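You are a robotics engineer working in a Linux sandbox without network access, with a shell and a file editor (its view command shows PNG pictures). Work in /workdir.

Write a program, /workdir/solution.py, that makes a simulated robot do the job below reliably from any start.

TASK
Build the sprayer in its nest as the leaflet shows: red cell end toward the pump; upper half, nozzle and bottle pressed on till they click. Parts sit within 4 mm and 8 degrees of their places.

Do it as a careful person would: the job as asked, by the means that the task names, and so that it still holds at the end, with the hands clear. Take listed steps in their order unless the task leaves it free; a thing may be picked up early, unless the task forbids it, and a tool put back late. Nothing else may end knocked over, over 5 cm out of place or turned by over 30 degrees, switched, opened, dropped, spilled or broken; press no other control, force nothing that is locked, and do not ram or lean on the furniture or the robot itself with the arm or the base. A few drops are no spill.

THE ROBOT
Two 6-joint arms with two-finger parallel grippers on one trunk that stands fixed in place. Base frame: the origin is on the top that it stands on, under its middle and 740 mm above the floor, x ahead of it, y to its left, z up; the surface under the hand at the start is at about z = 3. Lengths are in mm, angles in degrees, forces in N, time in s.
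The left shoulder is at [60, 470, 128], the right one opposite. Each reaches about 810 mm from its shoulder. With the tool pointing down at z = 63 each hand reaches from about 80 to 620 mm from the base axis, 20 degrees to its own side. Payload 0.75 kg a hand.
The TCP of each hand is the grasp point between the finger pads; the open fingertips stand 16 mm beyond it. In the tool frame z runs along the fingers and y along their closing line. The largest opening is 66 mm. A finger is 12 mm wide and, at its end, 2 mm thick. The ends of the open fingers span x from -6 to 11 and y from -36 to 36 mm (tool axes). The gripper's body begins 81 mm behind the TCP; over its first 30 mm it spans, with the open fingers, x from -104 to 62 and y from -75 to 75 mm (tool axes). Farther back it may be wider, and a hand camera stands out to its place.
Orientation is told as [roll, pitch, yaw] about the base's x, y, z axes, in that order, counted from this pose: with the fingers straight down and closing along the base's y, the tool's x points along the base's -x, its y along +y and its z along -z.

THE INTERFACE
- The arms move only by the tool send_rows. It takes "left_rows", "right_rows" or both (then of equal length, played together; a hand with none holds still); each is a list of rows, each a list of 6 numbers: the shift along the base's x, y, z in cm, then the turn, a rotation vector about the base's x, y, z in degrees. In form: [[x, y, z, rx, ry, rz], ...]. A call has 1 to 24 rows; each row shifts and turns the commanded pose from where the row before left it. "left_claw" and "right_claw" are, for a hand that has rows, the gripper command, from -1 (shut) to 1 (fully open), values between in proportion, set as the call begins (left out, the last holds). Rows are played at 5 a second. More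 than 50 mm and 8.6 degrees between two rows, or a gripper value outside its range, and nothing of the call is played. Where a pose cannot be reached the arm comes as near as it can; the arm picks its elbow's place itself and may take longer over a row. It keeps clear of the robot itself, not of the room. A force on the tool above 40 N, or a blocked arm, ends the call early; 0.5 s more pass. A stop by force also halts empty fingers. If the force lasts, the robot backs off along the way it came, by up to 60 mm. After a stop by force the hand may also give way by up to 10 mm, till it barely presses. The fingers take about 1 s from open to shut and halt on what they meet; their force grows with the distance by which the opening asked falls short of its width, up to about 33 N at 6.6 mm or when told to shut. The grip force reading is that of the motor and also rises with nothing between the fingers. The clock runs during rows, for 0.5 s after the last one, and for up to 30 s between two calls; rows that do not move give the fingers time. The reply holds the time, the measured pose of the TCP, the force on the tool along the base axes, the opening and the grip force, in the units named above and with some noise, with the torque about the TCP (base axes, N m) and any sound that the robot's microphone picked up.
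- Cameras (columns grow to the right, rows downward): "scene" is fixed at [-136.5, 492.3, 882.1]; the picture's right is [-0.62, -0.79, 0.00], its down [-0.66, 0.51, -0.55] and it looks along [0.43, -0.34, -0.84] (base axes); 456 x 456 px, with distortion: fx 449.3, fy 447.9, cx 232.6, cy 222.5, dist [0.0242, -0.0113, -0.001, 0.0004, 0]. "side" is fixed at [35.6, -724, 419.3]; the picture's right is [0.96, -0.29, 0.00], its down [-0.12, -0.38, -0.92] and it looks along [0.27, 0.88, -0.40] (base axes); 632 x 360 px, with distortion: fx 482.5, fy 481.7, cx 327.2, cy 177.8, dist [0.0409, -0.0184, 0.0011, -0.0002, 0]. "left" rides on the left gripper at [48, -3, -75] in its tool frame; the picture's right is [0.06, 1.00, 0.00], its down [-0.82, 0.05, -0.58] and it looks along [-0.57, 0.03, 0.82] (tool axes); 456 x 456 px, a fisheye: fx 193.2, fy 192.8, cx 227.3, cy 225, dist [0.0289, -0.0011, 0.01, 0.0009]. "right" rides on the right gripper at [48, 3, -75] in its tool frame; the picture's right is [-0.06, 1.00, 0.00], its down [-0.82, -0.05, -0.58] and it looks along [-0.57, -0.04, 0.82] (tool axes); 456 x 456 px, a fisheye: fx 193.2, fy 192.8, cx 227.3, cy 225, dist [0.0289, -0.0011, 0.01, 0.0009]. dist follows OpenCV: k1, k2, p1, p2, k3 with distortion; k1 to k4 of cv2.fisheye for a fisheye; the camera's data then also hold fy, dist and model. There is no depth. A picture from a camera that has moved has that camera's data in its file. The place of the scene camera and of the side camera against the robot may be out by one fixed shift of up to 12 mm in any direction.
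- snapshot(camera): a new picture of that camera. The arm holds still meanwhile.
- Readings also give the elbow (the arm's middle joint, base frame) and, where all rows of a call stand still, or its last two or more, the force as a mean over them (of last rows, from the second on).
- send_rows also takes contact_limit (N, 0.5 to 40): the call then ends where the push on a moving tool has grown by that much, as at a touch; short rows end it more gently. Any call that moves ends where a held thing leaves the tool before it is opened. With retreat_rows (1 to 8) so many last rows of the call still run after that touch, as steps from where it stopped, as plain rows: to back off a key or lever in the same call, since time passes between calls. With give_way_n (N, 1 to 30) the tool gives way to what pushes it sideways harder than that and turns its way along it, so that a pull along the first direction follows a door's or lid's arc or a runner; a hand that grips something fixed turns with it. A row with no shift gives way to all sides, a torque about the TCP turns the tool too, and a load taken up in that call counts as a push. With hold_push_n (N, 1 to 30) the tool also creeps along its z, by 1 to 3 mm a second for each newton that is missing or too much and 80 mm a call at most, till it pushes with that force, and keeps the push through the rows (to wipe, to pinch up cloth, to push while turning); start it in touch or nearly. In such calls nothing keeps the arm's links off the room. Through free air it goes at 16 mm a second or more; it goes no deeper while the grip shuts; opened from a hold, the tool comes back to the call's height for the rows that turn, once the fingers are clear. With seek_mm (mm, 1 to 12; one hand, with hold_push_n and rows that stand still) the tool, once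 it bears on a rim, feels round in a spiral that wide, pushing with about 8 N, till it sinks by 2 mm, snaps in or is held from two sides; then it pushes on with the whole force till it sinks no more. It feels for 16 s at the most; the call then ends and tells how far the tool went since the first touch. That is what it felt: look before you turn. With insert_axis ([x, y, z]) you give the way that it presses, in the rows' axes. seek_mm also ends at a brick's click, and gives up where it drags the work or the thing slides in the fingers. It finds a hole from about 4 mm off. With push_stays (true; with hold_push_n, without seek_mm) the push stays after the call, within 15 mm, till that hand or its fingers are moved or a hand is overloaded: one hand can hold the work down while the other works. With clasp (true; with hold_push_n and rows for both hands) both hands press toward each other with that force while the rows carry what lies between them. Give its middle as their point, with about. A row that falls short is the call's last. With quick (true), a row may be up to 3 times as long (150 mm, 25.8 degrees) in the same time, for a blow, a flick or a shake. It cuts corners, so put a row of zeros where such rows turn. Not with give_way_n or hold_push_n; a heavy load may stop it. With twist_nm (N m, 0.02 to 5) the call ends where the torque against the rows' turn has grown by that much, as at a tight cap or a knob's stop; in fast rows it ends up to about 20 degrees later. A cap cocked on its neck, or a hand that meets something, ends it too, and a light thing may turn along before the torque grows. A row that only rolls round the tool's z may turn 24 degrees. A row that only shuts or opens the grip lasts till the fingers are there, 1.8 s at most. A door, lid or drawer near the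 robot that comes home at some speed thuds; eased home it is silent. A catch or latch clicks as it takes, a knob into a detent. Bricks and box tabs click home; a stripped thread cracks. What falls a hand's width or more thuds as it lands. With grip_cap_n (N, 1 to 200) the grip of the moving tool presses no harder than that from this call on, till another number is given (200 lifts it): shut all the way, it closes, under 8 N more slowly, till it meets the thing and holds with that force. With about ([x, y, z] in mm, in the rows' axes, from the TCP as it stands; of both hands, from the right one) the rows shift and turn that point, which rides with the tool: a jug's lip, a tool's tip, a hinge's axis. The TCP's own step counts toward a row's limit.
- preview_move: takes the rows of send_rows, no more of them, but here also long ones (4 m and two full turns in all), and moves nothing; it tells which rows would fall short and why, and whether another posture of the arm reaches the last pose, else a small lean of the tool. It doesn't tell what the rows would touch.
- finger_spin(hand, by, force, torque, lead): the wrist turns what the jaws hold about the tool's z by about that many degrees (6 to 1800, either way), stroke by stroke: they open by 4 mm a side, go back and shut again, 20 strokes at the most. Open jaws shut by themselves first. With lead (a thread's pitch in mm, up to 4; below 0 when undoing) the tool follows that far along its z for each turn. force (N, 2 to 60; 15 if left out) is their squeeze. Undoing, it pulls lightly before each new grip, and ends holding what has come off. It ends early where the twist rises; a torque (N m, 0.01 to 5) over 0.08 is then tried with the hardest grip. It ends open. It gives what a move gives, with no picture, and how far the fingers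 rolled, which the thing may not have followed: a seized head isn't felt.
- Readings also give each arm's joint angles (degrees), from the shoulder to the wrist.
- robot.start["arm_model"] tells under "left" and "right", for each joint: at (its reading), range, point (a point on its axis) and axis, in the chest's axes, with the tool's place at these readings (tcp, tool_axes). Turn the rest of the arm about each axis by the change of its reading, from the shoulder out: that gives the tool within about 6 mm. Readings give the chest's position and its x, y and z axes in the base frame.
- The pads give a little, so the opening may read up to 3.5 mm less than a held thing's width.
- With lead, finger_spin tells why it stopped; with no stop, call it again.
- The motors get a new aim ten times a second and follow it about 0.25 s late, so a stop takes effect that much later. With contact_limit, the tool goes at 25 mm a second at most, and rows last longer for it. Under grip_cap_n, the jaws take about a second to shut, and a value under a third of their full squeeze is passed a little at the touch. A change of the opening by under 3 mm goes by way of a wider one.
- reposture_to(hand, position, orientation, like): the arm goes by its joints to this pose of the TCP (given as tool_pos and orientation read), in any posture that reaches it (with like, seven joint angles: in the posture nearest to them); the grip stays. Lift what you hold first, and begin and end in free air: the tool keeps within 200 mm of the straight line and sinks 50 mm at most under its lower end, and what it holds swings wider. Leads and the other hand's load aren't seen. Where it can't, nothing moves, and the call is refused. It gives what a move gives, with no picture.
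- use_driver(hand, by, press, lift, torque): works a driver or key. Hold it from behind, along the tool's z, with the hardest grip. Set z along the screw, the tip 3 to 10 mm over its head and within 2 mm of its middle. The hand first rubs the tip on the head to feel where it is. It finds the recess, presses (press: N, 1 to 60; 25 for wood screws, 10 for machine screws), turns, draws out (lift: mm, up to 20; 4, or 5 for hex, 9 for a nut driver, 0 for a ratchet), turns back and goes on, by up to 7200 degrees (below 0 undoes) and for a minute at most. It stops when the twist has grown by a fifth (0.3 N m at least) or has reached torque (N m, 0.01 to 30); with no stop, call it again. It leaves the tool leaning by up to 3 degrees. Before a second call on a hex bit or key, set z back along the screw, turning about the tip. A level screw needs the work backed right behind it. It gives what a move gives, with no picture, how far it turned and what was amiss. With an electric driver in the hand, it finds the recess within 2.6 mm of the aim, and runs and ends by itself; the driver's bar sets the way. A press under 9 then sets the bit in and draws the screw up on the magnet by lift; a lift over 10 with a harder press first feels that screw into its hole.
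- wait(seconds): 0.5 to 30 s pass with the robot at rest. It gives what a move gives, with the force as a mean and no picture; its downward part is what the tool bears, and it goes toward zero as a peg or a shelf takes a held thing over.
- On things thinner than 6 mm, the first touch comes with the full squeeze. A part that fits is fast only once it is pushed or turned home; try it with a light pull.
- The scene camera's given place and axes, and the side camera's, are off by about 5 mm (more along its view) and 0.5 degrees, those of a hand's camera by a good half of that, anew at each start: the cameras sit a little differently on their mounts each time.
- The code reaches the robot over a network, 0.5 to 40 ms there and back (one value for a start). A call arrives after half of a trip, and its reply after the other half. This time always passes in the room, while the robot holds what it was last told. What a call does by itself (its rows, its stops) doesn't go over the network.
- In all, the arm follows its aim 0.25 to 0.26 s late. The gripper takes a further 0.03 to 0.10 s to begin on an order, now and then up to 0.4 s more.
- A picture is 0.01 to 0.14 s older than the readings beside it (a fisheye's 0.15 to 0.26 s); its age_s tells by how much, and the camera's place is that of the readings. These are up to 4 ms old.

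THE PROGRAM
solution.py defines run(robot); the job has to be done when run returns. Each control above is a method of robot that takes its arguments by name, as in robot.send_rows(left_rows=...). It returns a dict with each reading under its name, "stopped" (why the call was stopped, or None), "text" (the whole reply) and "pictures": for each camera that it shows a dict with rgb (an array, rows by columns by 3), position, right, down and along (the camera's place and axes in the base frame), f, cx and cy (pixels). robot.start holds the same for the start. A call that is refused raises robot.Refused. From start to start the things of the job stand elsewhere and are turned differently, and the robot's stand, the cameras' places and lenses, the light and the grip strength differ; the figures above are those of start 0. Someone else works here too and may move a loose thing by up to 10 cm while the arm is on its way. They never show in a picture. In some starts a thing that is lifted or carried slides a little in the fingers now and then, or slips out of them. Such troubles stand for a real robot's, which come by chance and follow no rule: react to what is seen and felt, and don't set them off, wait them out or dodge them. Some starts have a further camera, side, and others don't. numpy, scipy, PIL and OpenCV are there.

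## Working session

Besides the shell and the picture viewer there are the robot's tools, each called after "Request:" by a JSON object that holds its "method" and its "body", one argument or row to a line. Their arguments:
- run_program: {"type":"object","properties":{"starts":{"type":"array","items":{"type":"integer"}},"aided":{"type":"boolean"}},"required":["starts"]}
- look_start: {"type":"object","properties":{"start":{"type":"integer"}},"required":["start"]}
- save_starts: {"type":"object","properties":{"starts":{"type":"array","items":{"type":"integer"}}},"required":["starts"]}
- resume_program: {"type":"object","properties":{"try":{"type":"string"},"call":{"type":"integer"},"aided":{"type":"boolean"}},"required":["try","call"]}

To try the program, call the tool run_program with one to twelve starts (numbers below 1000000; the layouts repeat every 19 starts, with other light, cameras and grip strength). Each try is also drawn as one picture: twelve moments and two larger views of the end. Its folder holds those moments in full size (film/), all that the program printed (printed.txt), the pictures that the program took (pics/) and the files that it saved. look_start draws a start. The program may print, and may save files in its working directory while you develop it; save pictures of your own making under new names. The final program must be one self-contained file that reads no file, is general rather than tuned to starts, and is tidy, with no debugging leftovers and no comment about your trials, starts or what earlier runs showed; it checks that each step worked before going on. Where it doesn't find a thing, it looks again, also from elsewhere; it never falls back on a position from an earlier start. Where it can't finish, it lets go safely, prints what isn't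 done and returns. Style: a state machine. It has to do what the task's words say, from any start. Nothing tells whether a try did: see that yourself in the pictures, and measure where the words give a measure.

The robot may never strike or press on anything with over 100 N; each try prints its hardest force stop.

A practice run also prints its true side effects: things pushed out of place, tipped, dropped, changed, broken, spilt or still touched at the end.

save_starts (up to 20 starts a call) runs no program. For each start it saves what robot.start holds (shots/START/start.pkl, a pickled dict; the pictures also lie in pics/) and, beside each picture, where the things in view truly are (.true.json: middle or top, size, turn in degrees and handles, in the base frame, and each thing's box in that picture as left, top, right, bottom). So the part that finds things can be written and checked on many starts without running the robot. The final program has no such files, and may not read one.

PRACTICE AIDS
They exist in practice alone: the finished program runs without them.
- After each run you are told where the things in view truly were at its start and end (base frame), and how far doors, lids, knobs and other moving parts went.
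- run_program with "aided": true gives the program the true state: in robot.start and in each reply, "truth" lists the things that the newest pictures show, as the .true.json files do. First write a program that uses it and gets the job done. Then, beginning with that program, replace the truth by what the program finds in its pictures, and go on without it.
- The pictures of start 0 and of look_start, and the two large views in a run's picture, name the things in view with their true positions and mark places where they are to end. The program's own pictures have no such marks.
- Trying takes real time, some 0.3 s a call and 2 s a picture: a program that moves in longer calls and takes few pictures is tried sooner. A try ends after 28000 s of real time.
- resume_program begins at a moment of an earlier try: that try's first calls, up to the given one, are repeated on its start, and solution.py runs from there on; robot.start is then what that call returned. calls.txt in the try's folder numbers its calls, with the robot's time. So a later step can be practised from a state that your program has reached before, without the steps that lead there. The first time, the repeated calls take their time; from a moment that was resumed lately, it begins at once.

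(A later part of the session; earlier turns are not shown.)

```bash
cd /workdir && cat src/e_* src/f_*
```

```text
# ---------------------------------------------------------------- the parts, their grips and their places

FINGERTIP = np.array([3, 0, 15.4])


class Grip:
    """Where the pads meet a part, in its own frame. With yaw 0 they close along its y; the hand may lean about that."""

    LEANS = (0, 10, -10, 20, -20, 30, -30, 38, -38, 45, -45)

    def __init__(self, point, width, yaw=0.0, bite=4.0, room=9.0, cost=0.0, leans=LEANS, flips=(0, 180)):
        self.point, self.width, self.yaw, self.bite, self.room = np.array(point), width, yaw, bite, room
        self.cost, self.leans, self.flips = cost, leans, flips

    def tools(self):
        """Each pose of the tool that makes this grip, with how awkward it is."""
        for flip in self.flips:
            for lean in self.leans:
                yield (frame(self.point, (0, 0, self.yaw)) @ spin(y=lean) @ spin(z=flip) @ DOWN
                       @ frame((0, 0, self.bite) - FINGERTIP), self.cost + abs(lean) / 10)


def handle_grips(height):
    grips = [Grip((x, 9.5 - 0.05 * x, height), 15, -3, room=10, cost=0.5 + abs(x + 84) / 30) for x in (-84, -108)]
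    grips += [Grip((x, 70.6 - 0.056 * x, height), 35, -3.2, room=9, cost=abs(x + 66) / 30) for x in (-66, -88, -110)]
    return grips + [Grip((-142.3, 40, height), 14.5, 90, room=10, cost=3.5)]


def crest(view, pose, blocked, tint, stations, radius):
    """A tint along some lines on the side of a round body that faces the camera."""
    eye = carry(inv(pose), view.pose[:3, 3])
    angles = math.atan2(eye[2], eye[1]) + np.arange(-42, 43, 14) * RAD
    points = [[[x, radius * math.cos(angle), radius * math.sin(angle)] for x in stations] for angle in angles]
    return view.sample(tint, carry(pose, points), blocked)


def red_end(view, pose, blocked):
    level = np.median(crest(view, pose, blocked, 'blue', (-19, -8, 3, 18, 21), 7), 0)
    return (level[:3].min() - level[3:].max()) / 0.5


def black_ring(view, pose, blocked):
    """A narrow dark ring on an even white head, behind an even motor."""
    x = np.arange(-24, 28, 0.5)
    level = np.log(crest(view, pose, blocked, 'white', x, 12.5) + 0.05)
    motor, head, ring, cap = [level[:, among] for among in (x < -4, (x > 5) & (x < 17), abs(x - 21) < 2.5, x > 23)]
    uneven = np.abs(motor[:, 8:] + motor[:, :-8] - 2 * motor[:, 4:-4]).max() + head.std(1).max()
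    return np.median(np.minimum(head.mean(1), cap.max(1)) - ring.min(1)) / (0.16 + 3 * uneven)


def pipes(view, pose, blocked):
    """How well the edges of the pump's two pipes, which stand off its axis, match the picture."""
    eye = carry(inv(pose), view.pose[:3, 3])
    points, out, solids = PIPES.outline(eye, 0.005)
    shows = ~(PIPES.pierced(eye, points + 0.8 * out) < 1).any(1) & ~blocked(carry(pose, points))
    pixels, tints = view.pixels(carry(pose, points[shows])), PIPES.tints[solids[shows]]
    normals = unit(view.pixels(carry(pose, (points + 0.1 * out)[shows])) - pixels)
    misfit = np.nan_to_num(view.edges(pixels, normals, tints, 2), nan=9)
    shifts = np.array(list(itertools.product(np.linspace(-1.2, 1.2, 7), repeat=2)))
    hits = np.exp(-2 * (misfit - shifts @ normals.T) ** 2) - 0.3
    return (hits @ np.where(tints == 'white', 2, 1) - 2 * norm(shifts) ** 2).max()


def roughness(view, pose, blocked, height):
    lines = [[[x, y, height] for y in np.arange(-90, 45, 3.0)] for x in (-14, -7, 0, 7, 14)]
    steps = np.abs(np.diff(np.log(view.sample('white', carry(pose, lines), blocked) + 0.05)))
    steps = steps[np.isfinite(steps)]
    return np.percentile(steps, 60) if len(steps) > 60 else np.nan


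def ribs(view, pose, blocked):
    return roughness(view, pose, blocked, -8) / 0.022


def smooth_back(view, pose, blocked):
    return 0.022 / (roughness(view, pose, blocked, 17) + 1e-3)


class Part:
    """What is known of a part beforehand.

    seat: its pose in the lower half's frame; free: how far back from there it is clear of everything;
    drop: how far above it is let go; entry: the way it is pushed on; stock: its pose on the tray, in the nest's frame;
    ledge: a shift from its seat to level ground beside its groove, and how much higher it stands there;
    rest: how it lies on a level surface; axis: the axis that it is round about;
    mark: a test, passed above 1, that tells it and its direction from what has the same outline.
    """

    def __init__(self, name, shape, seat, grips, free, rest, drop=0.0, entry=None, stock=None, ledge=None, axis=None,
                 mark=None):
        self.name, self.shape, self.seat, self.grips, self.free, self.rest = name, shape, seat, grips, free, rest
        self.drop, self.entry, self.stock, self.ledge, self.axis, self.mark = drop, entry, stock, ledge, axis, mark


def lying(height, *turn):
    return frame((0, 0, height), turn or (0, 0, 0))


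def rod_grips(width, bite, shift):
    return [Grip((x, 0, 0), width, bite=bite, room=room, cost=abs(x) / shift + (9 - room) / 5)
            for x in (0, shift, -shift) for room in (9, 4)]


HOUSING_IN_NEST = frame((58.2, -0.2, 27.5))
PARTS = {part.name: part for part in [
    Part('lower half', LOWER, frame(), handle_grips(-6.5), 20, lying(20.5, 0, -2.45, 0), mark=ribs),
    Part('cell', CELL, frame((-98.7, 79.6, -5)), rod_grips(13, 3.5, 9), 12, lying(7.2), drop=7.5, axis=0, mark=red_end),
    Part('pump', PUMP, frame((0, 12, 0), (0, 0, -90)), rod_grips(24, 4, 12), 13, lying(12), drop=5.5, axis=0,
         mark=black_ring),
    Part('collar', COLLAR, frame((-26.9, -57.9, 0)), [Grip((0, 0, 7), 22.6, 90, room=6)], 10, lying(13.2), axis=0,
         stock=frame((-55, -241.7, 20)), ledge=((4.7, 0, 0), 2.6)),
    Part('muzzle plate', MUZZLE, frame((0, -95.4, 0)), [Grip((0, 0, 11), 4.9, bite=4.5, room=7)], 10, lying(17),
         stock=frame((109.8, -277.7, 23.3)), ledge=((0, 4.6, 0), 1.85)),
    Part('switch panel', PANEL, frame((0, 94.8, 0)), [Grip((0, 0, 11), 6, bite=4.5, room=7)], 10, lying(17),
         stock=frame((109.9, -204.3, 23.3)), ledge=((0, 12.7, 0), -2.5)),
    Part('upper half', UPPER, frame(), handle_grips(7), 12, lying(0), mark=smooth_back),
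    Part('nozzle', NOZZLE, frame((0, -107.5, 0)),
         [Grip((0, -1, 0), 17.5, 90, bite=1.2, room=7, leans=(-17,), flips=(180,))], 19, lying(8.5),
         entry=np.array([0, 1, 0]), axis=1, stock=frame((48.9, -307.5, 15.3))),
    Part('bottle', BOTTLE, frame((-73, -57.2, 0.3)), [Grip((-5, 0, 0), 36, bite=6)], 23, lying(18),
         entry=np.array([1, 0, 0]), axis=0, stock=frame((-46.1, -302.8, 24.3))),
]}
PRESS_POINTS = [(-38, 38, 13.4), (0, -55, 19.6), (0, 70, 19.6), (-110, 78, 13.4), (-5, 10, 19.6)]
BODY = [(x, side * y) for x, y in ((62, 35), (25, 75), (0, 25), (-30, 75), (-67, 57), (-104, 40))
        for side in (-1, 0, 1)]
HAND = np.vstack([[(x, y, z) for x, y in BODY for z in (-81, -111)], box(-40, 40, -40, 40, -220, -220)])


# ---------------------------------------------------------------- the workplace: looking, travelling, gripping

class Bench:
    """Both arms and what is known of the things on the table."""

    CRUISE, WALL, STAND = 95, 392, 55
    OUTLOOKS = [(0, 10), (-140, -50), (-160, -190), (20, -190), (20, -400), (-140, -330), (110, -90), (-130, 130),
                (-70, 280), (80, 250), (220, 300), (200, 440), (-70, 430), (-200, 280), (60, -540), (-120, -500)]
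    NEAR_STAND = [(90, 0), (30, -150), (30, 150), (40, -300), (40, 300)]

    def __init__(self, robot):
        self.robot, self.world = robot, World()
        self.arms = [Arm(robot, side, self.world) for side in ('left', 'right')]
        self.nest = self.world.add('nest', NEST_AND_TRAY)
        self.things = {name: self.world.add(name, part.shape) for name, part in PARTS.items()}
        for name, thing in self.things.items():
            thing.part, thing.bite, thing.tried = PARTS[name], 0.0, []
            if thing.part.axis is not None:
                thing.freedom[3 + thing.part.axis] = 0
        self.lower, self.upper = self.things['lower half'], self.things['upper half']
        self.cell, self.pump = self.things['cell'], self.things['pump']
        self.cell.bed, self.lower.least = self.lower, 0.12
        self.seated, self.leaflet_end = [], 180

    # ---- seeing

    def calibrate(self, arm, view):
        """Find where the camera sits against the fingers."""
        best, fingers = (0.7, None), arm.fingers
        for start in np.vstack([np.zeros(3), 8 * np.eye(3), -8 * np.eye(3), box(-6, 6, -6, 6, -7, 7)]):
            self.world.suppose(fingers, frame(start), (3, 3, 4, 0.2, 0.2, 0.2), arm)
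            found, _ = self.world.fit(view, arm, [fingers])[fingers]
            best = max(best, (found, fingers.own), key=lambda option: option[0])
            if best[0] > 0.92:
                break
        if best[1] is not None:
            arm.mount = inv(best[1]) @ arm.mount
        self.world.suppose(fingers, np.eye(4), np.zeros(6), arm)
        view.pose = arm.pose() @ arm.mount
        return best[1] is not None

    def orient(self, arm, view, enough=0.8):
        """Find the nest afresh in a picture, and with it how far the arm's readings are out."""
        view.pose = arm.pose() @ arm.mount
        _, pose = view.spot(self.nest.shape, frame(), self.blocker(view, [arm.fingers]), (-6, 7), 1)[0]
        memo, hints, known = self.world.memo(), {self.nest: inv(view.pose) @ pose}, self.nest.known
        if not known:
            self.world.suppose(self.nest, frame(pose[:3, 3]), (40, 40, 0, 0, 0, 1))
        self.world.cov[arm.slot[:6], arm.slot[:6]] += 1
        found, visible = self.world.fit(view, arm, [self.nest], hints)[self.nest]
        dbg('   orient', arm.side, round(found, 2), round(visible, 2), self.nest.own[:2, 3])  #DEV
        if found > enough and visible > 0.15:
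            return True
        self.world.recall(memo)
        self.nest.known = known
        return False

    def study(self, arm, view, *things):
        """Fit these things and the fixed ones to a picture; give those that it bears out, with their scores.

        The lower half is left as it was last seen when the upper half, which looks the same, is in question.
        """
        anchors = [self.nest] + [self.lower] * (self.lower in self.seated and self.upper not in things)
        fitted = [thing for thing in dict.fromkeys(anchors + list(things)) if thing.known]
        memo = self.world.memo()
        scores = self.world.fit(view, arm, fitted)
        if scores[self.nest][0] < 0.55 and scores[self.nest][1] > 0.22:
            self.world.recall(memo)
            self.orient(arm, view)
            memo, scores = self.world.memo(), self.world.fit(view, arm, fitted)
        for thing in fitted[1:]:
            glimpsed = scores[thing][1] < 0.25 or norm(thing.pose[:3, 3] - view.pose[:3, 3]) > 280
            if glimpsed and thing not in things or scores[thing][0] > (0.75 if thing in things else 0.45):
                continue
            before, best, enough = memo, self.world.memo(), max(scores[thing][0] + 0.15, 0.6)
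            for swing in (0, 6, -6, 12, -12, 19, -19, 26, -26, 34, -34):
                if swing and (not thing.holder or scores[thing][0] > 0.6):
                    break
                self.world.recall(before)
                if thing.holder:
                    self.world.loosen(thing, np.full(6, 3 if thing in (self.lower, self.upper) else 1))
                    self.world.hinge(thing, swing, 6)
                else:
                    self.world.loosen(thing, (5, 5, 4, 6, 6, 7) if thing in things else np.full(6, 3))
                wide, again = self.world.memo(), self.world.fit(view, arm, fitted)
                if again[thing][0] > enough:
                    dbg('   widened', thing.name, swing, np.round(scores[thing], 2), np.round(again[thing], 2))  #DEV
                    memo, best, scores, enough = wide, self.world.memo(), again, again[thing][0]
            self.world.recall(best)
        dbg('   look', len(self.robot.log) - 1, arm.side[0], ' '.join('%s %.2f/%.2f' % (t.name, *scores[t]) for t in fitted if scores[t][1]))  #DEV
        self.robot.note(view)  #DEV
        seen = [thing for thing in fitted if scores[thing][0] > 0.45]
        if any(scores[thing][1] and thing not in seen for thing in fitted):
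            self.world.recall(memo)
            self.world.fit(view, arm, seen)
        return {thing: scores[thing][0] for thing in seen if thing not in things or not self.mark(view, thing) < 0.3}

    def reverse(self, arm, view, thing, enough):
        """Believe that a part lies end for end, if its outline then scores more than this."""
        memo = self.world.memo()
        self.world.suppose(thing, moved(thing.pose, (0, 0, 0, 0, 0, 180)), np.full(6, 2))
        if self.world.fit(view, arm, [thing])[thing][0] > enough:
            return True
        self.world.recall(memo)
        return False

    def mark(self, view, thing):
        """How clearly a part shows what tells it from others and end from end; nan where that is hidden."""
        if thing.part.mark is None or thing.holder or thing in self.seated:
            return np.nan
        return thing.part.mark(view, thing.pose, self.blocker(view, [arm.fingers for arm in self.arms]))

    def look(self, arm, *things):
        return self.study(arm, arm.snap(), *things)

    def blocker(self, view, things):
        """A test for which points in space are hidden by these things or by the leaflet, or lie off the table."""
        def blocked(points):
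            x, y, _ = carry(inv(self.nest.own), points).T
            hidden = ((x > 175) & (y < self.leaflet_end - 20) & (y > -410) | (x > self.WALL + 25)) & self.nest.known
            for thing in things:
                back = inv(thing.pose)
                hidden |= (thing.shape.pierced(carry(back, view.pose[:3, 3]), carry(back, points), 1.5) < 1).any(1)
            return hidden
        return blocked

    def others(self, thing):
        return [other for other in self.things.values() if other.known and other is not thing and not other.holder]

    def relief(self, points, bodies):
        """The height of the highest of some (shape, pose) bodies, or of the table, under each point."""
        points = points * [1, 1, 0]
        eye, height = points.mean(0) + [0, 0, 1e4], np.zeros(len(points))
        for shape, pose in bodies:
            back = inv(pose)
            height = np.maximum(height, 1e4 * (1 - shape.pierced(carry(back, eye), carry(back, points)).min(1)))
        return height

    def recognise(self, arm, view, thing, anywhere=False):
        """Try the likely poses of a part in a picture. If none holds, gives the best place for a closer look."""
        part, eye = thing.part, view.pose[:3, 3]
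        blocked = self.blocker(view, [arm.fingers] + [other for other in self.others(thing) if not anywhere])
        heights = (3, 34) if anywhere and thing is self.upper else (3,)
        guesses = [(*guess, height) for height in heights
                   for guess in view.spot(part.shape, raised(part.rest, height), blocked)]
< truncated lines 276-342 >
...st.own), points).T
        depth = np.min([x - 145 - 0.5 * z, self.leaflet_end - y, y + 430, 290 - z], 0)
        depth = np.maximum(depth, 3 * (points[:, 0] - self.nest.own[0, 3] - self.WALL)) * self.nest.known
        depth = np.maximum(depth, 5 * (np.where(z < 75, 65, 40) - np.hypot(points[:, 0].clip(0), points[:, 1])))
        for arm in self.arms:
            depth = np.maximum(depth, np.minimum(95 - norm(points[:, :2] - arm.pivots[0, :2]), 190 - z))
        return max(depth.max(), 0)

    def cramped(self, tool, load=None):
        """How far the hand, and what it carries, would reach into room that is better left alone."""
        hand = carry(tool, HAND)
        points = hand if load is None else np.vstack([hand, carry(tool @ load.own, load.shape.points[::7])])
        return max(self.intrusion(points), 3 * (48 - hand[:, 2].min()))

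    def above(self, arm, tool, height):
        """The posture over a pose at a height, drawn in toward the shoulder as far as the reach demands."""
        tool = raised(tool, max(height - tool[2, 3], 0))
        inward = np.r_[unit(arm.pivots[0, :2] - tool[:2, 3]), 0]
        for draw in range(0, 120, 8):
            q = arm.posture(moved(tool, inward * draw))
            if q is not None:
                return q
        return arm.posture(tool) if height <= tool[2, 3] else None

    def hover(self, arm, tool, stride, **options):
        """Go straight to a pose in free air, or as near to it as the reach allows."""
        goal = self.above(arm, tool, 0)
        arm.follow(arm.line(arm.q, arm.q if goal is None else goal, stride), **options)

    def travel(self, arm, tool, opening=None, alone=True):
        """Go to a pose, or as nearly over it as the reach allows, by way of a safe height."""
        goal = self.above(arm, tool, 0)
        if goal is None:
            raise Trouble('a pose is out of the %s arm\'s reach' % arm.side)
        way, stops = gap(tool, arm.pose()), [arm.q, goal]
        if norm(way[:2]) > 25 or np.abs(goal - arm.q).max() > 15:
            if alone:
                self.make_way(arm)
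            ends = [self.above(arm, end, self.CRUISE) for end in (arm.pose(), tool)]
            first, last = [stop if end is None else end for stop, end in zip(stops, ends)]
            stops = [arm.q, first, *self.detour(arm, first, last), last, goal]
        path = [q for a, b in zip(stops, stops[1:]) if b is goal or np.abs(a - b).max() > 0.3 for q in arm.line(a, b)]
        arm.follow(path, still=2, opening=opening)

    def detour(self, arm, first, last):
        """Postures to pass through, if the straight way is cramped."""
        def worst(*stops):
            return max(self.cramped(arm.chain(q)[0], arm.held)
                       for a, b in zip(stops, stops[1:]) for q in arm.line(a, b, 60))

        def shifted(q, step):
            tool = moved(arm.chain(q)[0], step)
            return arm.solve(tool, q) if arm.posture(tool) is not None else None
        best, enough = (worst(first, last), []), max(worst(first, first), worst(last, last)) + 3
        middle = arm.line(first, last)
        for step in ((0, 0, 90), (-70, 0, 40), (0, 70, 70), (-70, 70, 50), (70, 0, 70), (0, -70, 70), (-130, 0, 50)):
            for stops in ([middle[len(middle) // 2]], [first, last], [first], [last]):
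                if best[0] <= enough:
                    return best[1]
                stops = [shifted(q, np.array(step)) for q in stops]
                if all(q is not None for q in stops):
                    best = min(best, (worst(first, *stops, last), stops), key=lambda option: option[0])
        if best[0] > enough: dbg('   CRAMPED WAY', best[0], enough)  #DEV
        return min(best, (worst(first, self.home(arm), last), [self.home(arm)]), key=lambda option: option[0])[1]

    def home(self, arm):
        return arm.posture(frame((250, 0.8 * arm.pivots[0, 1], 170)) @ DOWN)

    def send_home(self, arm):
        first = self.above(arm, arm.pose(), 130)
        first, last = arm.q if first is None else first, self.home(arm)
        stops = [arm.q, first, *self.detour(arm, first, last), last]
        arm.follow([q for a, b in zip(stops, stops[1:]) for q in arm.line(a, b)])

    def mate(self, arm):
        return self.arms[arm is self.arms[0]]

    def make_way(self, arm):
        """Send the other arm to its own side."""
        other = self.mate(arm)
        if abs(other.pose()[1, 3]) < 0.6 * abs(other.pivots[0, 1]) or other.pose()[2, 3] < 130:
            self.send_home(other)

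    def outlook(self, arm, point, distance, slant, lean, turn=0.0):
        """The tool pose that has the camera look at a point from its shoulder's side, or None if it can't be taken."""
        out = point[:2] - arm.pivots[0, :2]
        bearing = frame((*point[:2], 10), (0, 0, math.atan2(out[1], out[0]) / RAD + turn))
        tool = bearing @ spin(y=-lean) @ DOWN
        tool[:3, 3] = carry(bearing @ spin(y=-slant), (0, 0, distance)) - tool[:3, :3] @ arm.mount[:3, 3]
        return tool if tool[2, 3] > 70 and self.cramped(tool) < 5 and arm.posture(tool, 3) is not None else None

    def peer(self, point, distance, turn=0.0, wanted=0.0):
        """The arm that can look at a point on the table from most nearly the wanted slant, and its picture."""
        options = [(abs(slant - wanted) + norm(point[:2] - arm.pivots[0, :2]) / 30, arm, slant)
                   for arm in self.arms for slant in (0, 10, -10, 22, 30, 40, 50)]
        for _, arm, slant in sorted(options, key=lambda option: option[0]):
            tool = self.outlook(arm, point, distance, slant, max(slant - 8, 0), turn)
            if tool is not None:
                self.travel(arm, tool, opening=66)
                return arm, arm.snap()
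        return None, None

    def survey(self, point, turn, *things, slant=0.0):
        """Look at some things round a point from above; give those that the picture bears out."""
        arm, view = self.peer(point, 190 - slant, turn, slant)
        return self.study(arm, view, *things) if arm else {}

    def post_lookout(self, arm, housing):
        """Bring the other arm to where it sees the housing from beside this one, and give it; None if it can't."""
        other = self.mate(arm)
        point = carry(housing, (-30, 60 * np.sign(other.pivots[0, 1]), 0))
        for slant, distance in ((32, 210), (38, 230), (45, 250), (50, 300)):
            tool = self.outlook(other, point, distance, slant, slant)
            if tool is not None:
                gripper = np.vstack([HAND, box(0, 0, -40, 40, 16, 16)])
                mine, theirs = carry(arm.pose(), gripper), carry(tool, gripper)
                across = unit((mine.mean(0) - theirs.mean(0)) * [1, 1, 0])
                if (mine @ across).min() - (theirs @ across).max() > 20:
                    self.travel(other, tool, opening=66, alone=False)
                    return other
        return None

    # ---- gripping

    def stubbed(self, thing, pose, grip, hold):
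        """How deep the open fingers would go into the table or into what lies beside a part."""
        half, levels = grip.width / 2, ((15.4, (-2, 3, 8), 2.6), (7, (-7, 2, 12), 8), (0, (-10, 1, 13), 11))
        fingers = [[x, side * y, z] for side in (-1, 1) for z, xs, thick in levels
                   for x in xs for y in (half + 1.5, half + grip.room, half + grip.room + thick)]
        fingers = carry(pose @ hold, fingers)
        bodies = [(other.shape, other.pose) for other in self.others(thing) + [self.nest] if other not in self.seated]
        walled = self.lower in self.seated and self.relief(pose[None, :3, 3], [(LOWER, self.lower.pose)])[0] > 0
        return max((self.relief(fingers, bodies) + 1 - fingers[:, 2]).max(),
                   bool(walled and thing.part.drop) * (grip.room - 4))

    def plan(self, thing, start, target):
        """The least awkward way to take a thing from a pose to another, after its cost.

        A way is the arm, the grip, the tool's pose in the thing's frame and how far round a round thing the hand comes.
        Ways like those that have failed cost more.
        """
        part, best = thing.part, (12, None)
        rolls = [(np.eye(4), 0)]
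        if part.axis is not None:
            rolls += [(frame(turn=np.eye(3)[part.axis] * angle), 4) for angle in (20, -20)]
        options = [(cost + extra, grip, hold, roll)
                   for grip in part.grips for hold, cost in grip.tools() for roll, extra in rolls]
        back = np.zeros(3) if part.entry is None else -part.entry * part.free
        beside = [target @ frame(part.ledge[0])] if part.ledge else []
        for cost, grip, hold, roll in sorted(options, key=lambda option: option[0]):
            if cost < best[0]:
                cost += (self.cramped(start @ roll @ hold) + self.cramped(target @ hold)) / 4
            if cost < best[0]:
                cost += min(self.stubbed(thing, start @ roll, grip, hold), 8)
            approaches = raised(start @ roll, 20), raised(target @ frame(back), part.free)
            for arm in self.arms if cost < best[0] else ():
                postures = [arm.posture(pose @ hold, 3) for pose in (start @ roll, target, *beside)]
                if any(q is None for q in postures) or any(arm.posture(pose @ hold, 1) is None for pose in approaches):
                    continue
                total = cost + sum(max(50 - q[2], 0) / 20 + max(q[2] - 132, 0) / 5 + abs(q[5]) / 1000
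                                   for q in postures[:2])
                total += max(46 - min(q[2] for q in postures[1:]), 0) / 2 * (part.entry is None)
                total += sum(2 for q in postures[:2] for old in thing.tried if np.abs(q - old).max() < 8)
                best = min(best, (total, (arm, grip, hold, roll)), key=lambda option: option[0])
        if best[1] and start is thing.own: dbg('   plan', thing.name, round(best[0], 1), best[1][0].side, best[1][1].point, best[1][1].room, 'lean', round(math.acos(min(1, -(start @ best[1][2])[2, 2])) / RAD), 'roll', gap(best[1][3], np.eye(4))[3:].sum().round())  #DEV
        return best

    def pinch(self, thing, arm, grip, hold, roll):
        """Close the fingers on a thing, looking at it on the way down."""
        def over(back):
            return thing.pose @ hold @ frame((0, 0, thing.bite - back))

        def sight():
            view = arm.snap()
            score = self.study(arm, view, thing).get(thing)
            if not score:
                thing.known = False
                raise Trouble('the %s is not where it was' % thing.name)
            if thing.part.entry is not None and self.reverse(arm, view, thing, score + 0.08):
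                raise Trouble('the %s lies the other way round' % thing.name)
        top = thing.shape.points[:, 2].max() - grip.point[2] + grip.bite
        thing.own = thing.own @ roll
        thing.tried.append(arm.posture(thing.pose @ hold))
        self.travel(arm, over(top + 30), opening=grip.width + 2 * grip.room)
        self.world.loosen(thing, (2, 2, 0.3, 0.3, 0.3, 2))
        sight()
        arm.go(over(top + 4), 15, still=2)
        sight()
        arm.settle(over(top + 4), 1.2)
        for back in np.linspace(top + 4, 0, math.ceil((top + 4) / 8) + 1)[1:]:
            if arm.force[2] > 14:
                raise Trouble('a finger meets something beside the %s' % thing.name)
            arm.go(over(back), 6, still=1, learn=0.3 * (back == 0))
        arm.settle(over(0), 0.9, (0.7, 0.7, 1, 0.3, 0.3, 0.3), 5)
        arm.ease(9, opening=0)
        own = inv(arm.pose()) @ thing.pose
        dbg('   gripped', thing.name, arm.opening, gap(own, inv(hold)).round(1))  #DEV
        if not grip.width - 4 < arm.opening < grip.width + 1.8:
            thing.bite = np.clip(thing.bite + (1 if arm.opening < grip.width else -1), -1.5, 1.5)
            arm.play([], 6, opening=grip.width + 2 * grip.room)
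            raise Trouble('the fingers did not close on the %s' % thing.name)
        own[1, 3] -= carry(own, grip.point)[1]
        self.world.suppose(thing, own, (1.5, 1.5, 1.5, 2, 2, 2), arm)
        arm.held, arm.grip, arm.hold = thing, grip, inv(own)
        thing.tried.pop()

    def watch(self, arm, lookout=None):
        """See how the held part lies in the fingers, with the hand's own camera or with the other one.

        A white part need not stand out against the housing.
        """
        thing = arm.held
        self.world.loosen(thing, (0.4, 0.4, 0.4, 1, 1, 0.7) if lookout else np.full(6, 0.3))
        self.world.hinge(thing, 0, 1)
        may_blend = thing.part.ledge and norm(thing.pose[:2, 3] - self.lower.pose[:2, 3]) < 115
        if arm.opening < arm.grip.width - 4.2 or not (thing in self.look(lookout or arm, thing) or may_blend):
            raise Trouble('the %s does not lie in the fingers as it should' % thing.name)
        if self.dangles(arm):
            raise Trouble('the %s has swung in the fingers' % thing.name)

    def dangles(self, arm):
        """Whether the held part has swung so far between the pads that it has to be taken afresh."""
        swing = gap(inv(arm.held.own), arm.hold)[3:] * arm.held.freedom[3:]
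        return not (arm.held.part.drop or arm.held.part.ledge) and norm(swing) > 14

    def carriage(self, arm):
        """The tool's pose in the held part's frame when that is put down; a dangling part rights itself as it lands."""
        return arm.hold if self.dangles(arm) else inv(arm.held.own)

    def point_at(self, point, first):
        """Bring shut fingertips to 8 mm over a point in the lower half's frame. Gives the arm that reaches, or None."""
        holds = [frame(point, (0, 0, yaw)) @ DOWN @ frame(-FINGERTIP) for yaw in (0, 45, -45, 90, -90)]
        for hold in holds:
            for arm in (first, self.mate(first)):
                tool = self.lower.pose @ hold
                if arm.posture(tool, 5) is not None and not self.cramped(tool):
                    self.travel(arm, raised(tool, 25), opening=0)
                    arm.play([], 4)
                    self.jostle()
                    self.look(arm)
                    tool = self.lower.pose @ hold
                    arm.go(moved(tool, arm.sweep(9)), 8, still=2)
                    arm.settle(moved(tool, arm.sweep(8)), 1.2)
                    return arm
        return None

    def jostle(self, slide=1.0):
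        """Allow for the housing having slid in the nest at a touch."""
        self.world.loosen(self.lower, (slide, slide, 0.1, 0.1, 0.1, 0.5))

    def let_go(self, arm, room=4.0):
        """Stop pressing, open the fingers a little and draw the hand back."""
        if arm.held and not arm.held.part.drop:
            arm.ease()
        if arm.held:
            self.world.suppose(arm.held, arm.held.pose, (1.5, 1.5, 2, 2, 2, 2))
        arm.held = None
        arm.play([], 7, opening=arm.opening + 1 + 2 * room)
        self.hover(arm, arm.pose() @ frame((0, 0, -12)), 5, learn=0)
        self.hover(arm, arm.pose() @ frame((0, 0, -25)), 15, still=4, opening=66)
```

```bash
cd /workdir && cat src/g_* | head -c 29000
```

```text
# ---------------------------------------------------------------- the job

class Job(Bench):
    """The state machine. Each state is a method that gives the next one, or raises Trouble."""

    PATIENCE, GROOVE = 11, 2.2

    def __init__(self, robot):
        super().__init__(robot)
        self.thing, self.arm, self.parking = self.nest, None, None
        self.stocked = [thing for thing in self.things.values() if thing.part.stock is not None]
        self.setbacks = dict.fromkeys(self.world.things, 0)
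        self.inspected, self.verdicts, self.done = False, {}, False
        self.nudges, self.turns, self.centrings = 0, 0, 0

    def run(self):
        state = self.take_bearings
        while state:
            dbg('STATE', state.__name__, self.thing.name, 'call', len(self.robot.log) - 1)  #DEV
            checkpoint(self, state.__name__)  #DEV
            try:
                state = state()
            except (Trouble, self.robot.Refused) as trouble:
                print('Setback:', trouble)
                dbg('SETBACK', trouble)  #DEV
                self.setbacks[self.thing] += 1
                onward = self.recover if self.setbacks[self.thing] <= self.PATIENCE else self.give_up
                state = {self.give_up: self.withdraw, self.withdraw: None}.get(state, onward)

    # ---- where things belong

    def target(self, thing):
        if self.lower in self.seated and thing is not self.lower:
            return self.lower.pose @ thing.part.seat
        return self.nest.pose @ HOUSING_IN_NEST @ thing.part.seat

    def offset(self, thing):
        """How far a part is from its place, along and about its own axes."""
        return gap(inv(self.target(thing)) @ thing.pose, np.eye(4)) * thing.freedom

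    def sits(self, thing, aside, proud, askew):
        """Whether the pictures put a part this near to its place."""
        off = self.offset(thing)
        dbg('   offset', thing.name, off.round(1), self.robot.rel(thing.name))  #DEV
        return norm(off[:2]) < aside and off[2] < proud and norm(off[3:]) < askew

    def latches(self):
        """The seated parts that should each have given one click."""
        return [thing for thing in self.seated if thing is self.upper or thing.part.entry is not None]

    def book(self, thing):
        """Count a part as seated."""
        self.seated.append(thing)
        if thing is self.lower:
            thing.freedom = np.array([1, 1, 0, 0, 0, 1.0])
            level = frame((*thing.own[:2, 3], HOUSING_IN_NEST[2, 3]), (0, 0, heading(thing.own)))
            self.world.suppose(thing, level, np.ones(6))
        if thing is self.upper:
            self.upper.known, self.lower.shape = False, CLOSED

    def unbook(self, thing):
        """Count a part as lying loose about its seat."""
        self.seated.remove(thing)
        if thing is self.lower:
            thing.freedom, self.verdicts = np.ones(6), {}
        if thing is self.upper:
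            self.lower.shape = LOWER
        self.world.suppose(thing, self.target(thing), np.full(6, 2))

    def miss(self, *things):
        """Count parts that are not seen in their seats as lost."""
        for self.thing in things:
            self.unbook(self.thing)
            self.thing.known = False
        raise Trouble('the %s has left its seat' % self.thing.name)

    def patch(self, thing, pose, margin):
        """Points that cover the ground under a thing and a margin round it."""
        low, high = thing.shape.points.min(0) - margin, thing.shape.points.max(0) + margin
        spread = [np.linspace(low[k], high[k], int((high[k] - low[k]) / 6) + 2) for k in range(3)]
        grid = np.stack(np.meshgrid(*spread), -1).reshape(-1, 3)
        return np.unique((carry(pose, grid) * [1, 1, 0] / 6).round(), axis=0) * 6

    def in_the_way(self, thing):
        return self.relief(self.patch(thing, thing.pose, 20), [(LOWER, self.target(self.lower))]).max() > 0

    def free_places(self, thing, aside=0):
        """Poses in which a part can be put down on level ground, clear of everything else; the nearest first.

        There is also room for a hand that leans over this far to the part's left.
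        """
        bodies = [(other.shape, other.pose) for other in self.others(thing) + [self.nest]]
        bodies.append((LOWER, self.target(self.lower)))
        spots = [carry(self.nest.own, (x, y, 0)) for x in range(-200, 261, 25) for y in range(-150, 451, 25)]
        spots.sort(key=lambda spot: norm(spot - self.nest.own[:3, 3]) + 0.5 * norm(spot - thing.pose[:3, 3])
                   + 2 * max(230 - norm(spot), 0))
        aim = heading(self.target(thing))
        for spot in spots:
            if np.ptp(self.relief(spot + box(-18, 18, -18, 18, 0, 0), bodies)) < 0.5:
                for yaw in (aim, aim + 90, aim - 90, heading(thing.pose)):
                    pose = frame(spot, (0, 0, yaw)) @ thing.part.rest
                    points = self.patch(thing, pose, 22)
                    ground = self.relief(points, bodies)
                    tallest = self.relief(points + aside * pose[:3, 1], bodies).max()
                    if np.ptp(ground) < 0.5 and ground[0] < 10 and tallest < 14 and not self.intrusion(points):
                        yield raised(pose, ground[0])

    def relay(self, thing, roll=0):
        """The best free place to put a part down at, rolled that far, on its way to its seat: cost, way and pose."""
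        best = 12, None, None
        for number, pose in enumerate(itertools.islice(self.free_places(thing, -1.6 * roll), 60)):
            onward = self.plan(thing, pose, self.target(thing))[0] + number / 30
            if onward < best[0]:
                cost, way = self.plan(thing, thing.pose, pose @ spin(x=roll))
                best = min(best, (cost + onward, way, pose), key=lambda option: option[0])
            if best[0] < 1 + number / 8:
                break
        return best

    def place_within_reach(self, arm):
        """A free place that the arm can reach with what it holds, or None; a nozzle or bottle goes back on the tray."""
        part = arm.held.part
        cradle = [] if part.entry is None else [self.nest.own @ part.stock]
        poses = itertools.chain(cradle, itertools.islice(self.free_places(arm.held), 200))
        for pose in poses:
            tool = pose @ self.carriage(arm)
            if arm.posture(tool, 3) is not None and self.cramped(tool) < 20:
                return pose
        return None

    # ---- steps that several states share

    def holding(self, height, shift=(0, 0, 0)):
        """The tool pose that has the held part at a height over its place, shifted along its own axes."""
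        return raised(self.target(self.thing) @ frame(shift), height) @ inv(self.thing.own)

    def run_up(self, thing, back, height=0.3, aside=0.0):
        """The tool pose that has a held nozzle or bottle this far short of its place, slewed to clear the stand."""
        entry = thing.part.entry
        tip = entry * (thing.shape.points @ entry).max()
        shift = np.cross((0, 0, aside), entry) - entry * back + (0, 0, height)
        for slew in sorted(range(-20, 21), key=abs):
            pose = self.target(thing) @ frame(tip + shift, (0, 0, slew)) @ frame(-tip)
            if norm(carry(pose, thing.shape.points)[:, :2]).min() > self.STAND:
                break
        return pose @ inv(thing.own)

    def pick_up(self, way):
        self.arm = way[0]
        self.pinch(self.thing, *way)
        self.nudges, self.verdicts = 0, {}
        self.rise(self.arm)
        self.watch(self.arm)

    def rise(self, arm):
        """Lift the hand; a nozzle or bottle that is on the sprayer is first drawn off it."""
        thing = arm.held
        if thing and thing.part.entry is not None and norm(self.offset(thing)[:3]) < thing.part.free - 4:
            self.draw_off(arm)
        self.hover(arm, raised(arm.pose(), 10), 4, learn=0)
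        self.hover(arm, raised(arm.pose(), max(70 - arm.pose()[2, 3], 0)), 15, still=2)

    def draw_off(self, arm):
        """Take the held nozzle or bottle back along its way on, till it is clear."""
        part = arm.held.part
        if self.offset(arm.held)[:3] @ part.entry > -10:
            arm.go(self.run_up(arm.held, 12), 3, learn=0)
        arm.go(self.run_up(arm.held, part.free), 4, still=2, learn=0.3)

    def thrust(self, aside):
        """Line the held nozzle or bottle up and move it along its way on, till it clicks, is blocked or strays."""
        arm, thing, part = self.arm, self.thing, self.thing.part
        arm.settle(self.run_up(thing, part.free, aside=aside), 0.6, (1, 1, 1, 0.4, 0.4, 0.4))
        self.sits(thing, 0, 0, 0)  #DEV
        way, idle, free_sag = self.target(thing)[:3, :3] @ part.entry, None, arm.sag
        for back in np.r_[np.linspace(part.free, 3, round(part.free / 3))[1:], 1:-22:-2]:
            arm.go(self.run_up(thing, back, aside=aside), 5, still=2 + int(back < 2), learn=0.4 * (back > 2))
            dbg('   push', self.offset(thing).round(1), arm.force.round(1))  #DEV
            idle, ahead = arm.force if idle is None else idle, self.offset(thing)[:3] @ part.entry
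            stray = norm(np.cross(gap(self.run_up(thing, -ahead, aside=aside), arm.pose())[:3], way))
            if (idle - arm.force) @ way > 13 or ahead > 8 or stray > 4.6 or self.world.clicks != len(self.latches()):
                break
        arm.sag = free_sag
        self.jostle(2.5)

    def tap(self, shift, lookout=None):
        """Line the held part up over its seat and lower it till it touches. A groove is looked at from beside it."""
        arm, thing, ledge = self.arm, self.thing, self.thing.part.ledge
        weight, height = (1, 1, 0.25, *[0.2 if ledge else 1.3] * 3), 7 if ledge else 8
        if self.offset(thing)[2] < thing.part.free - 2:
            arm.go(raised(arm.pose(), thing.part.free + 2 - self.offset(thing)[2]), 5, still=1, learn=0)
        arm.go(self.holding(thing.part.free, (*ledge[0][:2], shift[2]) if ledge else shift), 8, still=2)
        self.watch(arm, lookout)
        if ledge:
            arm.go(self.holding(thing.part.free, shift), 5, still=2, learn=0.3)
        else:
            arm.settle(self.holding(thing.part.free, shift), 1.5, weight)
            arm.go(moved(self.holding(0, shift), arm.sweep(height)), 5, still=2, learn=0.3)
            self.watch(arm, lookout)
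        arm.settle(moved(self.holding(0, shift), arm.sweep(height)), 0.5 if ledge else 0.6, weight)
        arm.touch_down(max(self.offset(thing)[2], height) + 10, 5)
        self.jostle()

    def bring(self, shift=(0, 0, 0)):
        """Carry the held part to just over its seat."""
        self.travel(self.arm, self.holding(self.thing.part.free + 22, shift))
        lookout = self.post_lookout(self.arm, self.target(self.thing)) if self.thing is self.upper else None
        if lookout:
            self.world.loosen(self.thing, np.full(6, 1.5))
        self.watch(self.arm, lookout)
        self.hover(self.arm, self.holding(self.thing.part.free + 9, np.divide(shift, 2)), 12, still=2)
        return lookout

    def seating(self):
        """The state that takes the held part on."""
        part = self.thing.part
        if self.parking is not None:
            return self.park
        if self.thing is self.upper:
            return self.close
        return self.push if part.entry is not None else self.slot if part.ledge else self.bed if part.drop else self.lay

    # ---- states

    def take_bearings(self):
        """Calibrate both hand cameras on their fingers and on the nest."""
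        views = {}
        for arm in self.arms:
            arm.sync()
            for _ in range(4):
                views[arm] = arm.snap()
                if self.calibrate(arm, views[arm]):
                    break
                arm.go(moved(arm.pose(), (-30, 0, 0)), still=3, opening=66)
            else:
                views[arm] = arm.snap()
        for arm in reversed(self.arms):
            inward = -np.sign(arm.pivots[0, 1])
            for y, enough in ((-130, 0.87), (0, 0.82), (-250, 0.75), (100, 0.7), (None, 0.65)):
                if self.orient(arm, views[arm], enough) or y is None:
                    break
                self.travel(arm, frame((self.nest.own[0, 3] + 20 if self.nest.known else 240, inward * y, 200)) @ DOWN)
                views[arm] = arm.snap()
        if not self.nest.known:
            raise Trouble('the nest was not found')
        for thing in self.things.values():
            thing.own = self.nest.own @ frame((0, 280 * (thing in (self.lower, self.upper)), 0))
        return self.choose

    def choose(self):
        """Take the leaflet's next part; but first clear the nest, and look the inside over before it is closed."""
        for thing in self.stocked:
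            self.world.suppose(thing, self.nest.own @ thing.part.stock, (1, 1, 0.3, 0.5, 0.5, 1))
        if self.world.clicks < len(self.latches()):
            return self.press
        todo = [thing for thing in self.things.values() if thing not in self.seated]
        if not todo:
            return self.review
        self.thing, self.parking = todo[0], None
        if self.thing is self.upper and not self.inspected:
            if not self.upper.known:
                return self.find
            return self.move_aside if self.in_the_way(self.upper) else self.inspect
        if self.thing is self.lower and self.lower.known:
            for thing in (self.cell, self.pump, self.upper):
                if thing not in self.seated and (not thing.known or self.in_the_way(thing)):
                    self.thing = thing
                    return self.move_aside if thing.known else self.find
        return self.find if not self.thing.known else self.unroll if self.thing is self.pump else self.fetch

    def find(self):
        """Find the part; a lower half, cell or pump that lies about its seat may not have to be taken up again."""
        thing, self.arm = self.thing, self.search(self.thing)
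        if self.arm is None:
            print('The %s was not found.' % thing.name)
            return self.give_up
        due = thing is self.lower or self.lower in self.seated and thing.part.drop
        return self.check if due and thing not in self.verdicts and self.sits(thing, 6, 9, 16) else self.choose

    def unroll(self):
        """See how far the pump has rolled about its axis; if it has, pick it up to be set down one facet back."""
        pump, rolls, merits = self.pump, np.arange(-150, 181, 30), np.zeros(12)
        for spot in ((55, 45, 0), (55, -45, 0), (90, 0, 0)):
            arm, view = self.peer(carry(pump.pose, spot), 140)
            if arm and pump in self.study(arm, view, pump):
                merits += [pipes(view, pump.pose @ spin(x=roll), self.blocker(view, [arm.fingers])) for roll in rolls]
            dbg('   rolls', merits.round().astype(int), self.robot.rel('pump'))  #DEV
            if np.diff(np.sort(merits))[-1] > 35:
                break
        if merits.max() > merits[rolls == 0] + 20 and self.turns < 12:
            back = -30 * np.sign(rolls[merits.argmax()])
            _, way, self.parking = self.relay(pump, back)
            if way:
                self.pick_up(way)
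                pump.own, self.turns = pump.own @ spin(x=-back), self.turns + 1
                return self.park
        return self.fetch

    def fetch(self):
        """Pick the part up for its seat."""
        thing = self.thing
        self.stocked = [other for other in self.stocked if other is not thing]
        cost, way = self.plan(thing, thing.pose, self.target(thing))
        if cost > 5 and thing.part.entry is None and self.relay(thing)[0] + 2 < min(cost, 11):
            return self.move_aside
        if way is None:
            thing.known = False
            raise Trouble('the %s lies where no hand can take it' % thing.name)
        self.pick_up(way)
        return self.seating()

    def move_aside(self):
        """Pick the part up for a free place from which it can go on to its seat."""
        _, way, self.parking = self.relay(self.thing)
        if way is None:
            self.thing.known = False
            raise Trouble('the %s cannot be moved to a free place' % self.thing.name)
        self.pick_up(way)
        return self.park

    def park(self):
        """Put the held part down at its free place."""
        arm, thing = self.arm, self.thing

        def tool(height):
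            return raised(self.parking, height) @ self.carriage(arm)
        self.travel(arm, tool(65 if self.dangles(arm) else 30))
        self.look(arm, thing)
        arm.go(tool(8), 8, still=2)
        arm.settle(tool(7), 1.5)
        arm.touch_down(25, 3)
        self.let_go(arm)
        self.world.suppose(thing, self.parking, (2, 2, 1, 1, 1, 2))
        return self.choose

    def lay(self):
        """Lower the lower half into the nest; where it does not go down, lift it, look and try again."""
        shift = np.zeros(3)
        self.bring()
        for _ in range(4):
            self.tap(shift)
            self.watch(self.arm)
            if self.sits(self.lower, 5, 6.5, 4):
                return self.release
            shift[:2] = np.clip(shift[:2] - 0.4 * self.offset(self.lower)[:2], -2, 2)
        raise Trouble('the lower half does not go down into the nest')

    def close(self):
        """Lower the upper half on to the lower one, under the other hand's camera, till it sinks over the plates.

        Seen end on, the half seems a little nearer than it is.
        """
        lookout = self.bring()
        aim = np.array([-0.6, 0.3 + (1.5 * np.sign(lookout.pivots[0, 1]) if lookout else 0), 0])
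        self.inspected, shift = False, aim.copy()
        for attempt, probe in enumerate(np.outer((0, 0, -1.5, 1.3, -3, -1), (0, 1, 0))):
            self.tap(shift + probe, lookout)
            if self.world.clicks > 0:
                return self.release
            self.watch(self.arm, lookout)
            if self.sits(self.upper, 4 + norm(probe), 4.7 if attempt < 5 else 8, 4):
                return self.release
            shift[:2] = np.clip(shift + 0.5 * (aim + probe - self.offset(self.upper)[:3]), aim - 2, aim + 2)[:2]
        raise Trouble('the upper half does not go down on the lower one')

    def bed(self):
        """Lower the cell or pump as far into its bed as the fingers can go, and let it settle."""
        arm, part = self.arm, self.thing.part
        self.bring()
        arm.go(self.holding(part.free), 8, still=2)
        self.watch(arm)
        arm.go(self.holding(part.drop + 1), 4, still=2, learn=0.3)
        self.watch(arm)
        arm.settle(self.holding(part.drop), 0.55, (1, 1, 0.4, 0.2, 0.2, 0.3))
        self.let_go(arm, 1.5)
        return self.check

    def nudge(self):
        """Push a cell or pump whose end has come to rest on a rim along its bed, till it drops in."""
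        thing, off = self.thing, self.offset(self.thing)
        self.nudges += 1
        length, _, radius = thing.shape.points.max(0)
        high_end = np.sign(off[0] - off[4])
        start = carry(thing.part.seat, (high_end * (length + 14), off[1], radius + 2.5))
        arm = self.point_at(start, self.arm)
        if arm:
            self.arm, tool = arm, moved(arm.pose(), carry(self.lower.pose, start) - carry(arm.pose(), FINGERTIP))
            arm.go(tool, 4, still=1, learn=0.3)
            arm.settle(tool, 1, (0.5, 0.5, 1, 0.3, 0.3, 0.3))
            arm.go(moved(tool, -14 * high_end * self.target(thing)[:3, 0]), 2, still=2, learn=0)
            arm.ease()
            self.hover(arm, raised(arm.pose(), 10), 4, learn=0)
            self.hover(arm, raised(arm.pose(), 25), 15, still=4, opening=66)
        return self.check

    def slot(self):
        """Set the collar or a plate into its groove. Its height there is felt against that on the ground beside it."""
        arm, thing = self.arm, self.thing
        beside, step = thing.part.ledge
        across = unit(np.array(beside))
        self.bring(13 * across)
        for _ in range(2):
            self.tap(np.add(beside, (0, 0, 2)))
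            if self.offset(thing)[2] < step + 2.5:
                break
        on_ledge, before, shift = arm.q, arm.q, 0.7 * across * np.sign(across @ thing.part.seat[:3, 3])

        def height(q):
            return (arm.pose(q) @ thing.own)[2, 3]
        for attempt, probe in enumerate(np.outer((0, 0, -1.3, 1.3, 0), across)):
            shift[2] = np.clip(height(on_ledge) - step - self.target(thing)[2, 3], -2.5, 4)
            self.tap(shift + probe)
            self.watch(arm)
            proud, sunk = height(arm.q) - height(on_ledge) + step, height(before) - height(arm.q)
            dbg('   felt', round(proud, 2), round(sunk, 2))  #DEV
            off = self.offset(thing)[:3]
            signs = [abs(proud) < 0.8, attempt > 0 and abs(sunk - self.GROOVE) < 0.75,
                     abs(off @ across) < 1.2, off[2] < 2.3]
            if self.sits(thing, 3.2, 8, 10) and sum(signs) > 1 and (attempt or abs(proud) < 1.3):
                return self.release
            before = arm.q
            shift[:2] = np.clip(shift + 0.45 * (probe - off), -3, 3)[:2]
        raise Trouble('the %s does not go down into its groove' % thing.name)

    def push(self):
        """Push the held nozzle or bottle on till it clicks; one that meets a rim is drawn back and lined up again."""
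        arm, thing, part = self.arm, self.thing, self.thing.part
        self.travel(arm, self.run_up(thing, part.free, 30))
        self.watch(arm)
        self.hover(arm, self.run_up(thing, part.free, 10), 10, still=2)
        self.watch(arm)
        arm.settle(self.run_up(thing, part.free, 8), 1)
        for probe in (0, 1.5, -1.5):
            self.draw_off(arm)
            if self.world.clicks == len(self.latches()):
                self.watch(arm)
                self.thrust(probe)
            if self.world.clicks > len(self.latches()):
                return self.release
            if self.world.clicks < len(self.latches()):
                raise Trouble('a latch has come undone')
        raise Trouble('the %s does not click' % thing.name)

    def release(self):
        """Let go of a part that is in its place."""
        self.let_go(self.arm)
        return self.check

    def check(self):
        """See that the part that was let go lies in its seat. A click is proof enough."""
        thing = self.thing
        self.jostle()
        self.world.suppose(thing, self.target(thing), (2.5, 2.5, 3, 6, 6, 4) if thing.part.drop else np.full(6, 2))
        if thing is self.upper or thing.part.entry is not None:
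            self.book(thing)
            return self.press if thing is self.upper else self.choose
        limits = (5, 4, 2.6) if thing is self.lower else (4.2, 2.7, 7) if thing.part.drop else (3.5, 3, 7)
        seen = self.look(self.arm, thing) if thing is not self.lower else {}
        for turn, enough in ((0, 0.8 if thing.part.ledge else 1), (40, 0.6), (-40, 0.6), (None, 0.55)):
            if seen.get(thing, 0) > enough and self.sits(thing, *limits):
                self.book(thing)
                self.verdicts[thing] = True
                return self.choose if self.lower in seen else self.inspect
            if turn is not None:
                middle = carry(thing.pose, thing.shape.points.mean(0))
                seen = self.survey(middle, turn, thing, slant=22 * bool(thing.part.drop))
        thing.known = thing in seen
        if thing.known and thing.part.drop and self.nudges < 2 and self.sits(thing, 6, 9, 16):
            return self.nudge
        self.verdicts[thing] = False
        raise Trouble('the %s does not lie in its seat' % thing.name)

    def inspect(self):
        """See that the lower half still lies in the nest and, before it is closed, that all parts still lie in it."""
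        closing, housing_seen = self.thing is self.upper, False
        doubted = [thing for thing in self.seated
                   if closing and thing is not self.lower and not self.verdicts.get(thing)]
        for turn, y in ((0, 10), (40, -50), (-40, 60)):
            for thing in doubted:
                self.world.suppose(thing, self.target(thing), np.full(6, 1.5))
            seen = self.survey(carry(self.lower.pose, (-35, y, 0)), turn, *doubted)
            if seen.get(self.lower, 0) > 0.55:
                housing_seen = True
                doubted = [thing for thing in doubted
                           if not (seen.get(thing, 0) > 0.55 and self.sits(thing, 4.5, 3.5, 8))]
                if not doubted:
                    self.inspected = closing
                    return self.choose
        return self.miss(*doubted if housing_seen else [self.lower])

    def press(self):
        """Press the upper half home with shut fingertips, for more rounds if it clicks but springs back.

        If a click is still missing then, the last latch is done over.
        """
        self.thing, before, takes = self.upper, self.world.clicks, False
        for number, point in enumerate(3 * PRESS_POINTS):
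            arm = self.point_at(point, self.arm) if takes or number < len(PRESS_POINTS) else None
            if arm:
                self.arm = arm
                arm.touch_down(18, 16)
                takes |= self.world.clicks > before
                self.hover(arm, raised(arm.pose(), 25), 8, learn=0)
                if self.world.clicks >= min(before + 1, len(self.latches())):
                    return self.choose
        self.thing = self.latches()[-1]
        self.unbook(self.thing)
        raise Trouble('the %s has not clicked' % self.thing.name)

    def review(self):
        """Look the finished sprayer over."""
        outer = [self.things['nozzle'], self.things['bottle']]
        doubted = list(outer)
        for turn in (0, 40, -40):
            self.jostle(1.5)
            for thing in outer:
                self.world.suppose(thing, self.target(thing), np.full(6, 1.5))
            seen = self.survey(carry(self.lower.pose, (-40, -30, 0)), turn, *outer)
            doubted = [thing for thing in doubted if not (thing in seen and self.sits(thing, 4, 4, 8))]
            if not doubted:
                self.done = self.sits(self.lower, 4, 1, 2.5)
                return self.withdraw if self.sits(self.lower, 1.5, 1, 2.5) or self.centrings > 1 else self.centre
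        print('The %s has clicked, but is not seen in its place.' % doubted[0].name)
        return self.withdraw

    def centre(self):
        """Bring the sprayer to the middle of the nest's play, by closing the fingers where its handle belongs."""
        self.thing, self.centrings = self.lower, self.centrings + 1
        way = self.plan(self.upper, self.target(self.lower), self.target(self.lower))[1]
        if way is None:
            return self.withdraw
        arm, grip, hold, _ = way

        def over(height):
            return raised(self.target(self.lower), height) @ hold
        self.travel(arm, over(40), opening=grip.width + 2 * grip.room)
        self.look(arm)
        arm.go(over(14), 10, still=2)
        self.look(arm)
        arm.go(over(0), 5, still=2, learn=0.3)
        arm.settle(over(0), 0.6, (1, 1, 0.6, 0.6, 0.6, 1.2))
        arm.play([], 8, opening=grip.width - 5)
        self.world.suppose(self.lower, self.target(self.lower), np.ones(6))
        self.let_go(arm)
        return self.choose

    def recover(self):
        """Get the hands free of whatever went wrong, and go on from what is left."""
        for arm in self.arms:
            arm.play([], 3)
            if arm.held and arm.opening < arm.grip.width - 4.2:
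                self.world.suppose(arm.held, arm.held.pose, np.ones(6))
                arm.held.known, arm.held = False, None
            if arm.held and self.world.clicks > len(self.latches()):
                return self.release
            if arm.pose()[2, 3] < 65:
                self.rise(arm)
        if not self.nest.known:
            return self.take_bearings
        self.jostle(2.5 * (self.lower in self.seated))
        if not (self.arm and self.arm.held):
            inner = self.lower in self.seated and (self.thing.part.drop or self.thing.part.ledge)
            return self.inspect if inner else self.choose
        undone = self.world.clicks < len(self.latches()) or self.thing is self.upper and not self.inspected
        if self.parking is None and (undone or self.dangles(self.arm) or self.setbacks[self.thing] % 3 == 0):
            self.parking = self.place_within_reach(self.arm)
            if self.thing is self.lower:
                self.cell.known = self.pump.known = False
        return self.seating()

    def give_up(self):
        """Put down what is held."""
        for arm in self.arms:
            if arm.held and self.world.clicks <= len(self.latches()):
                self.rise(arm)
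                self.arm, self.thing, self.parking = arm, arm.held, self.place_within_reach(arm)
                if self.parking is not None:
     
```

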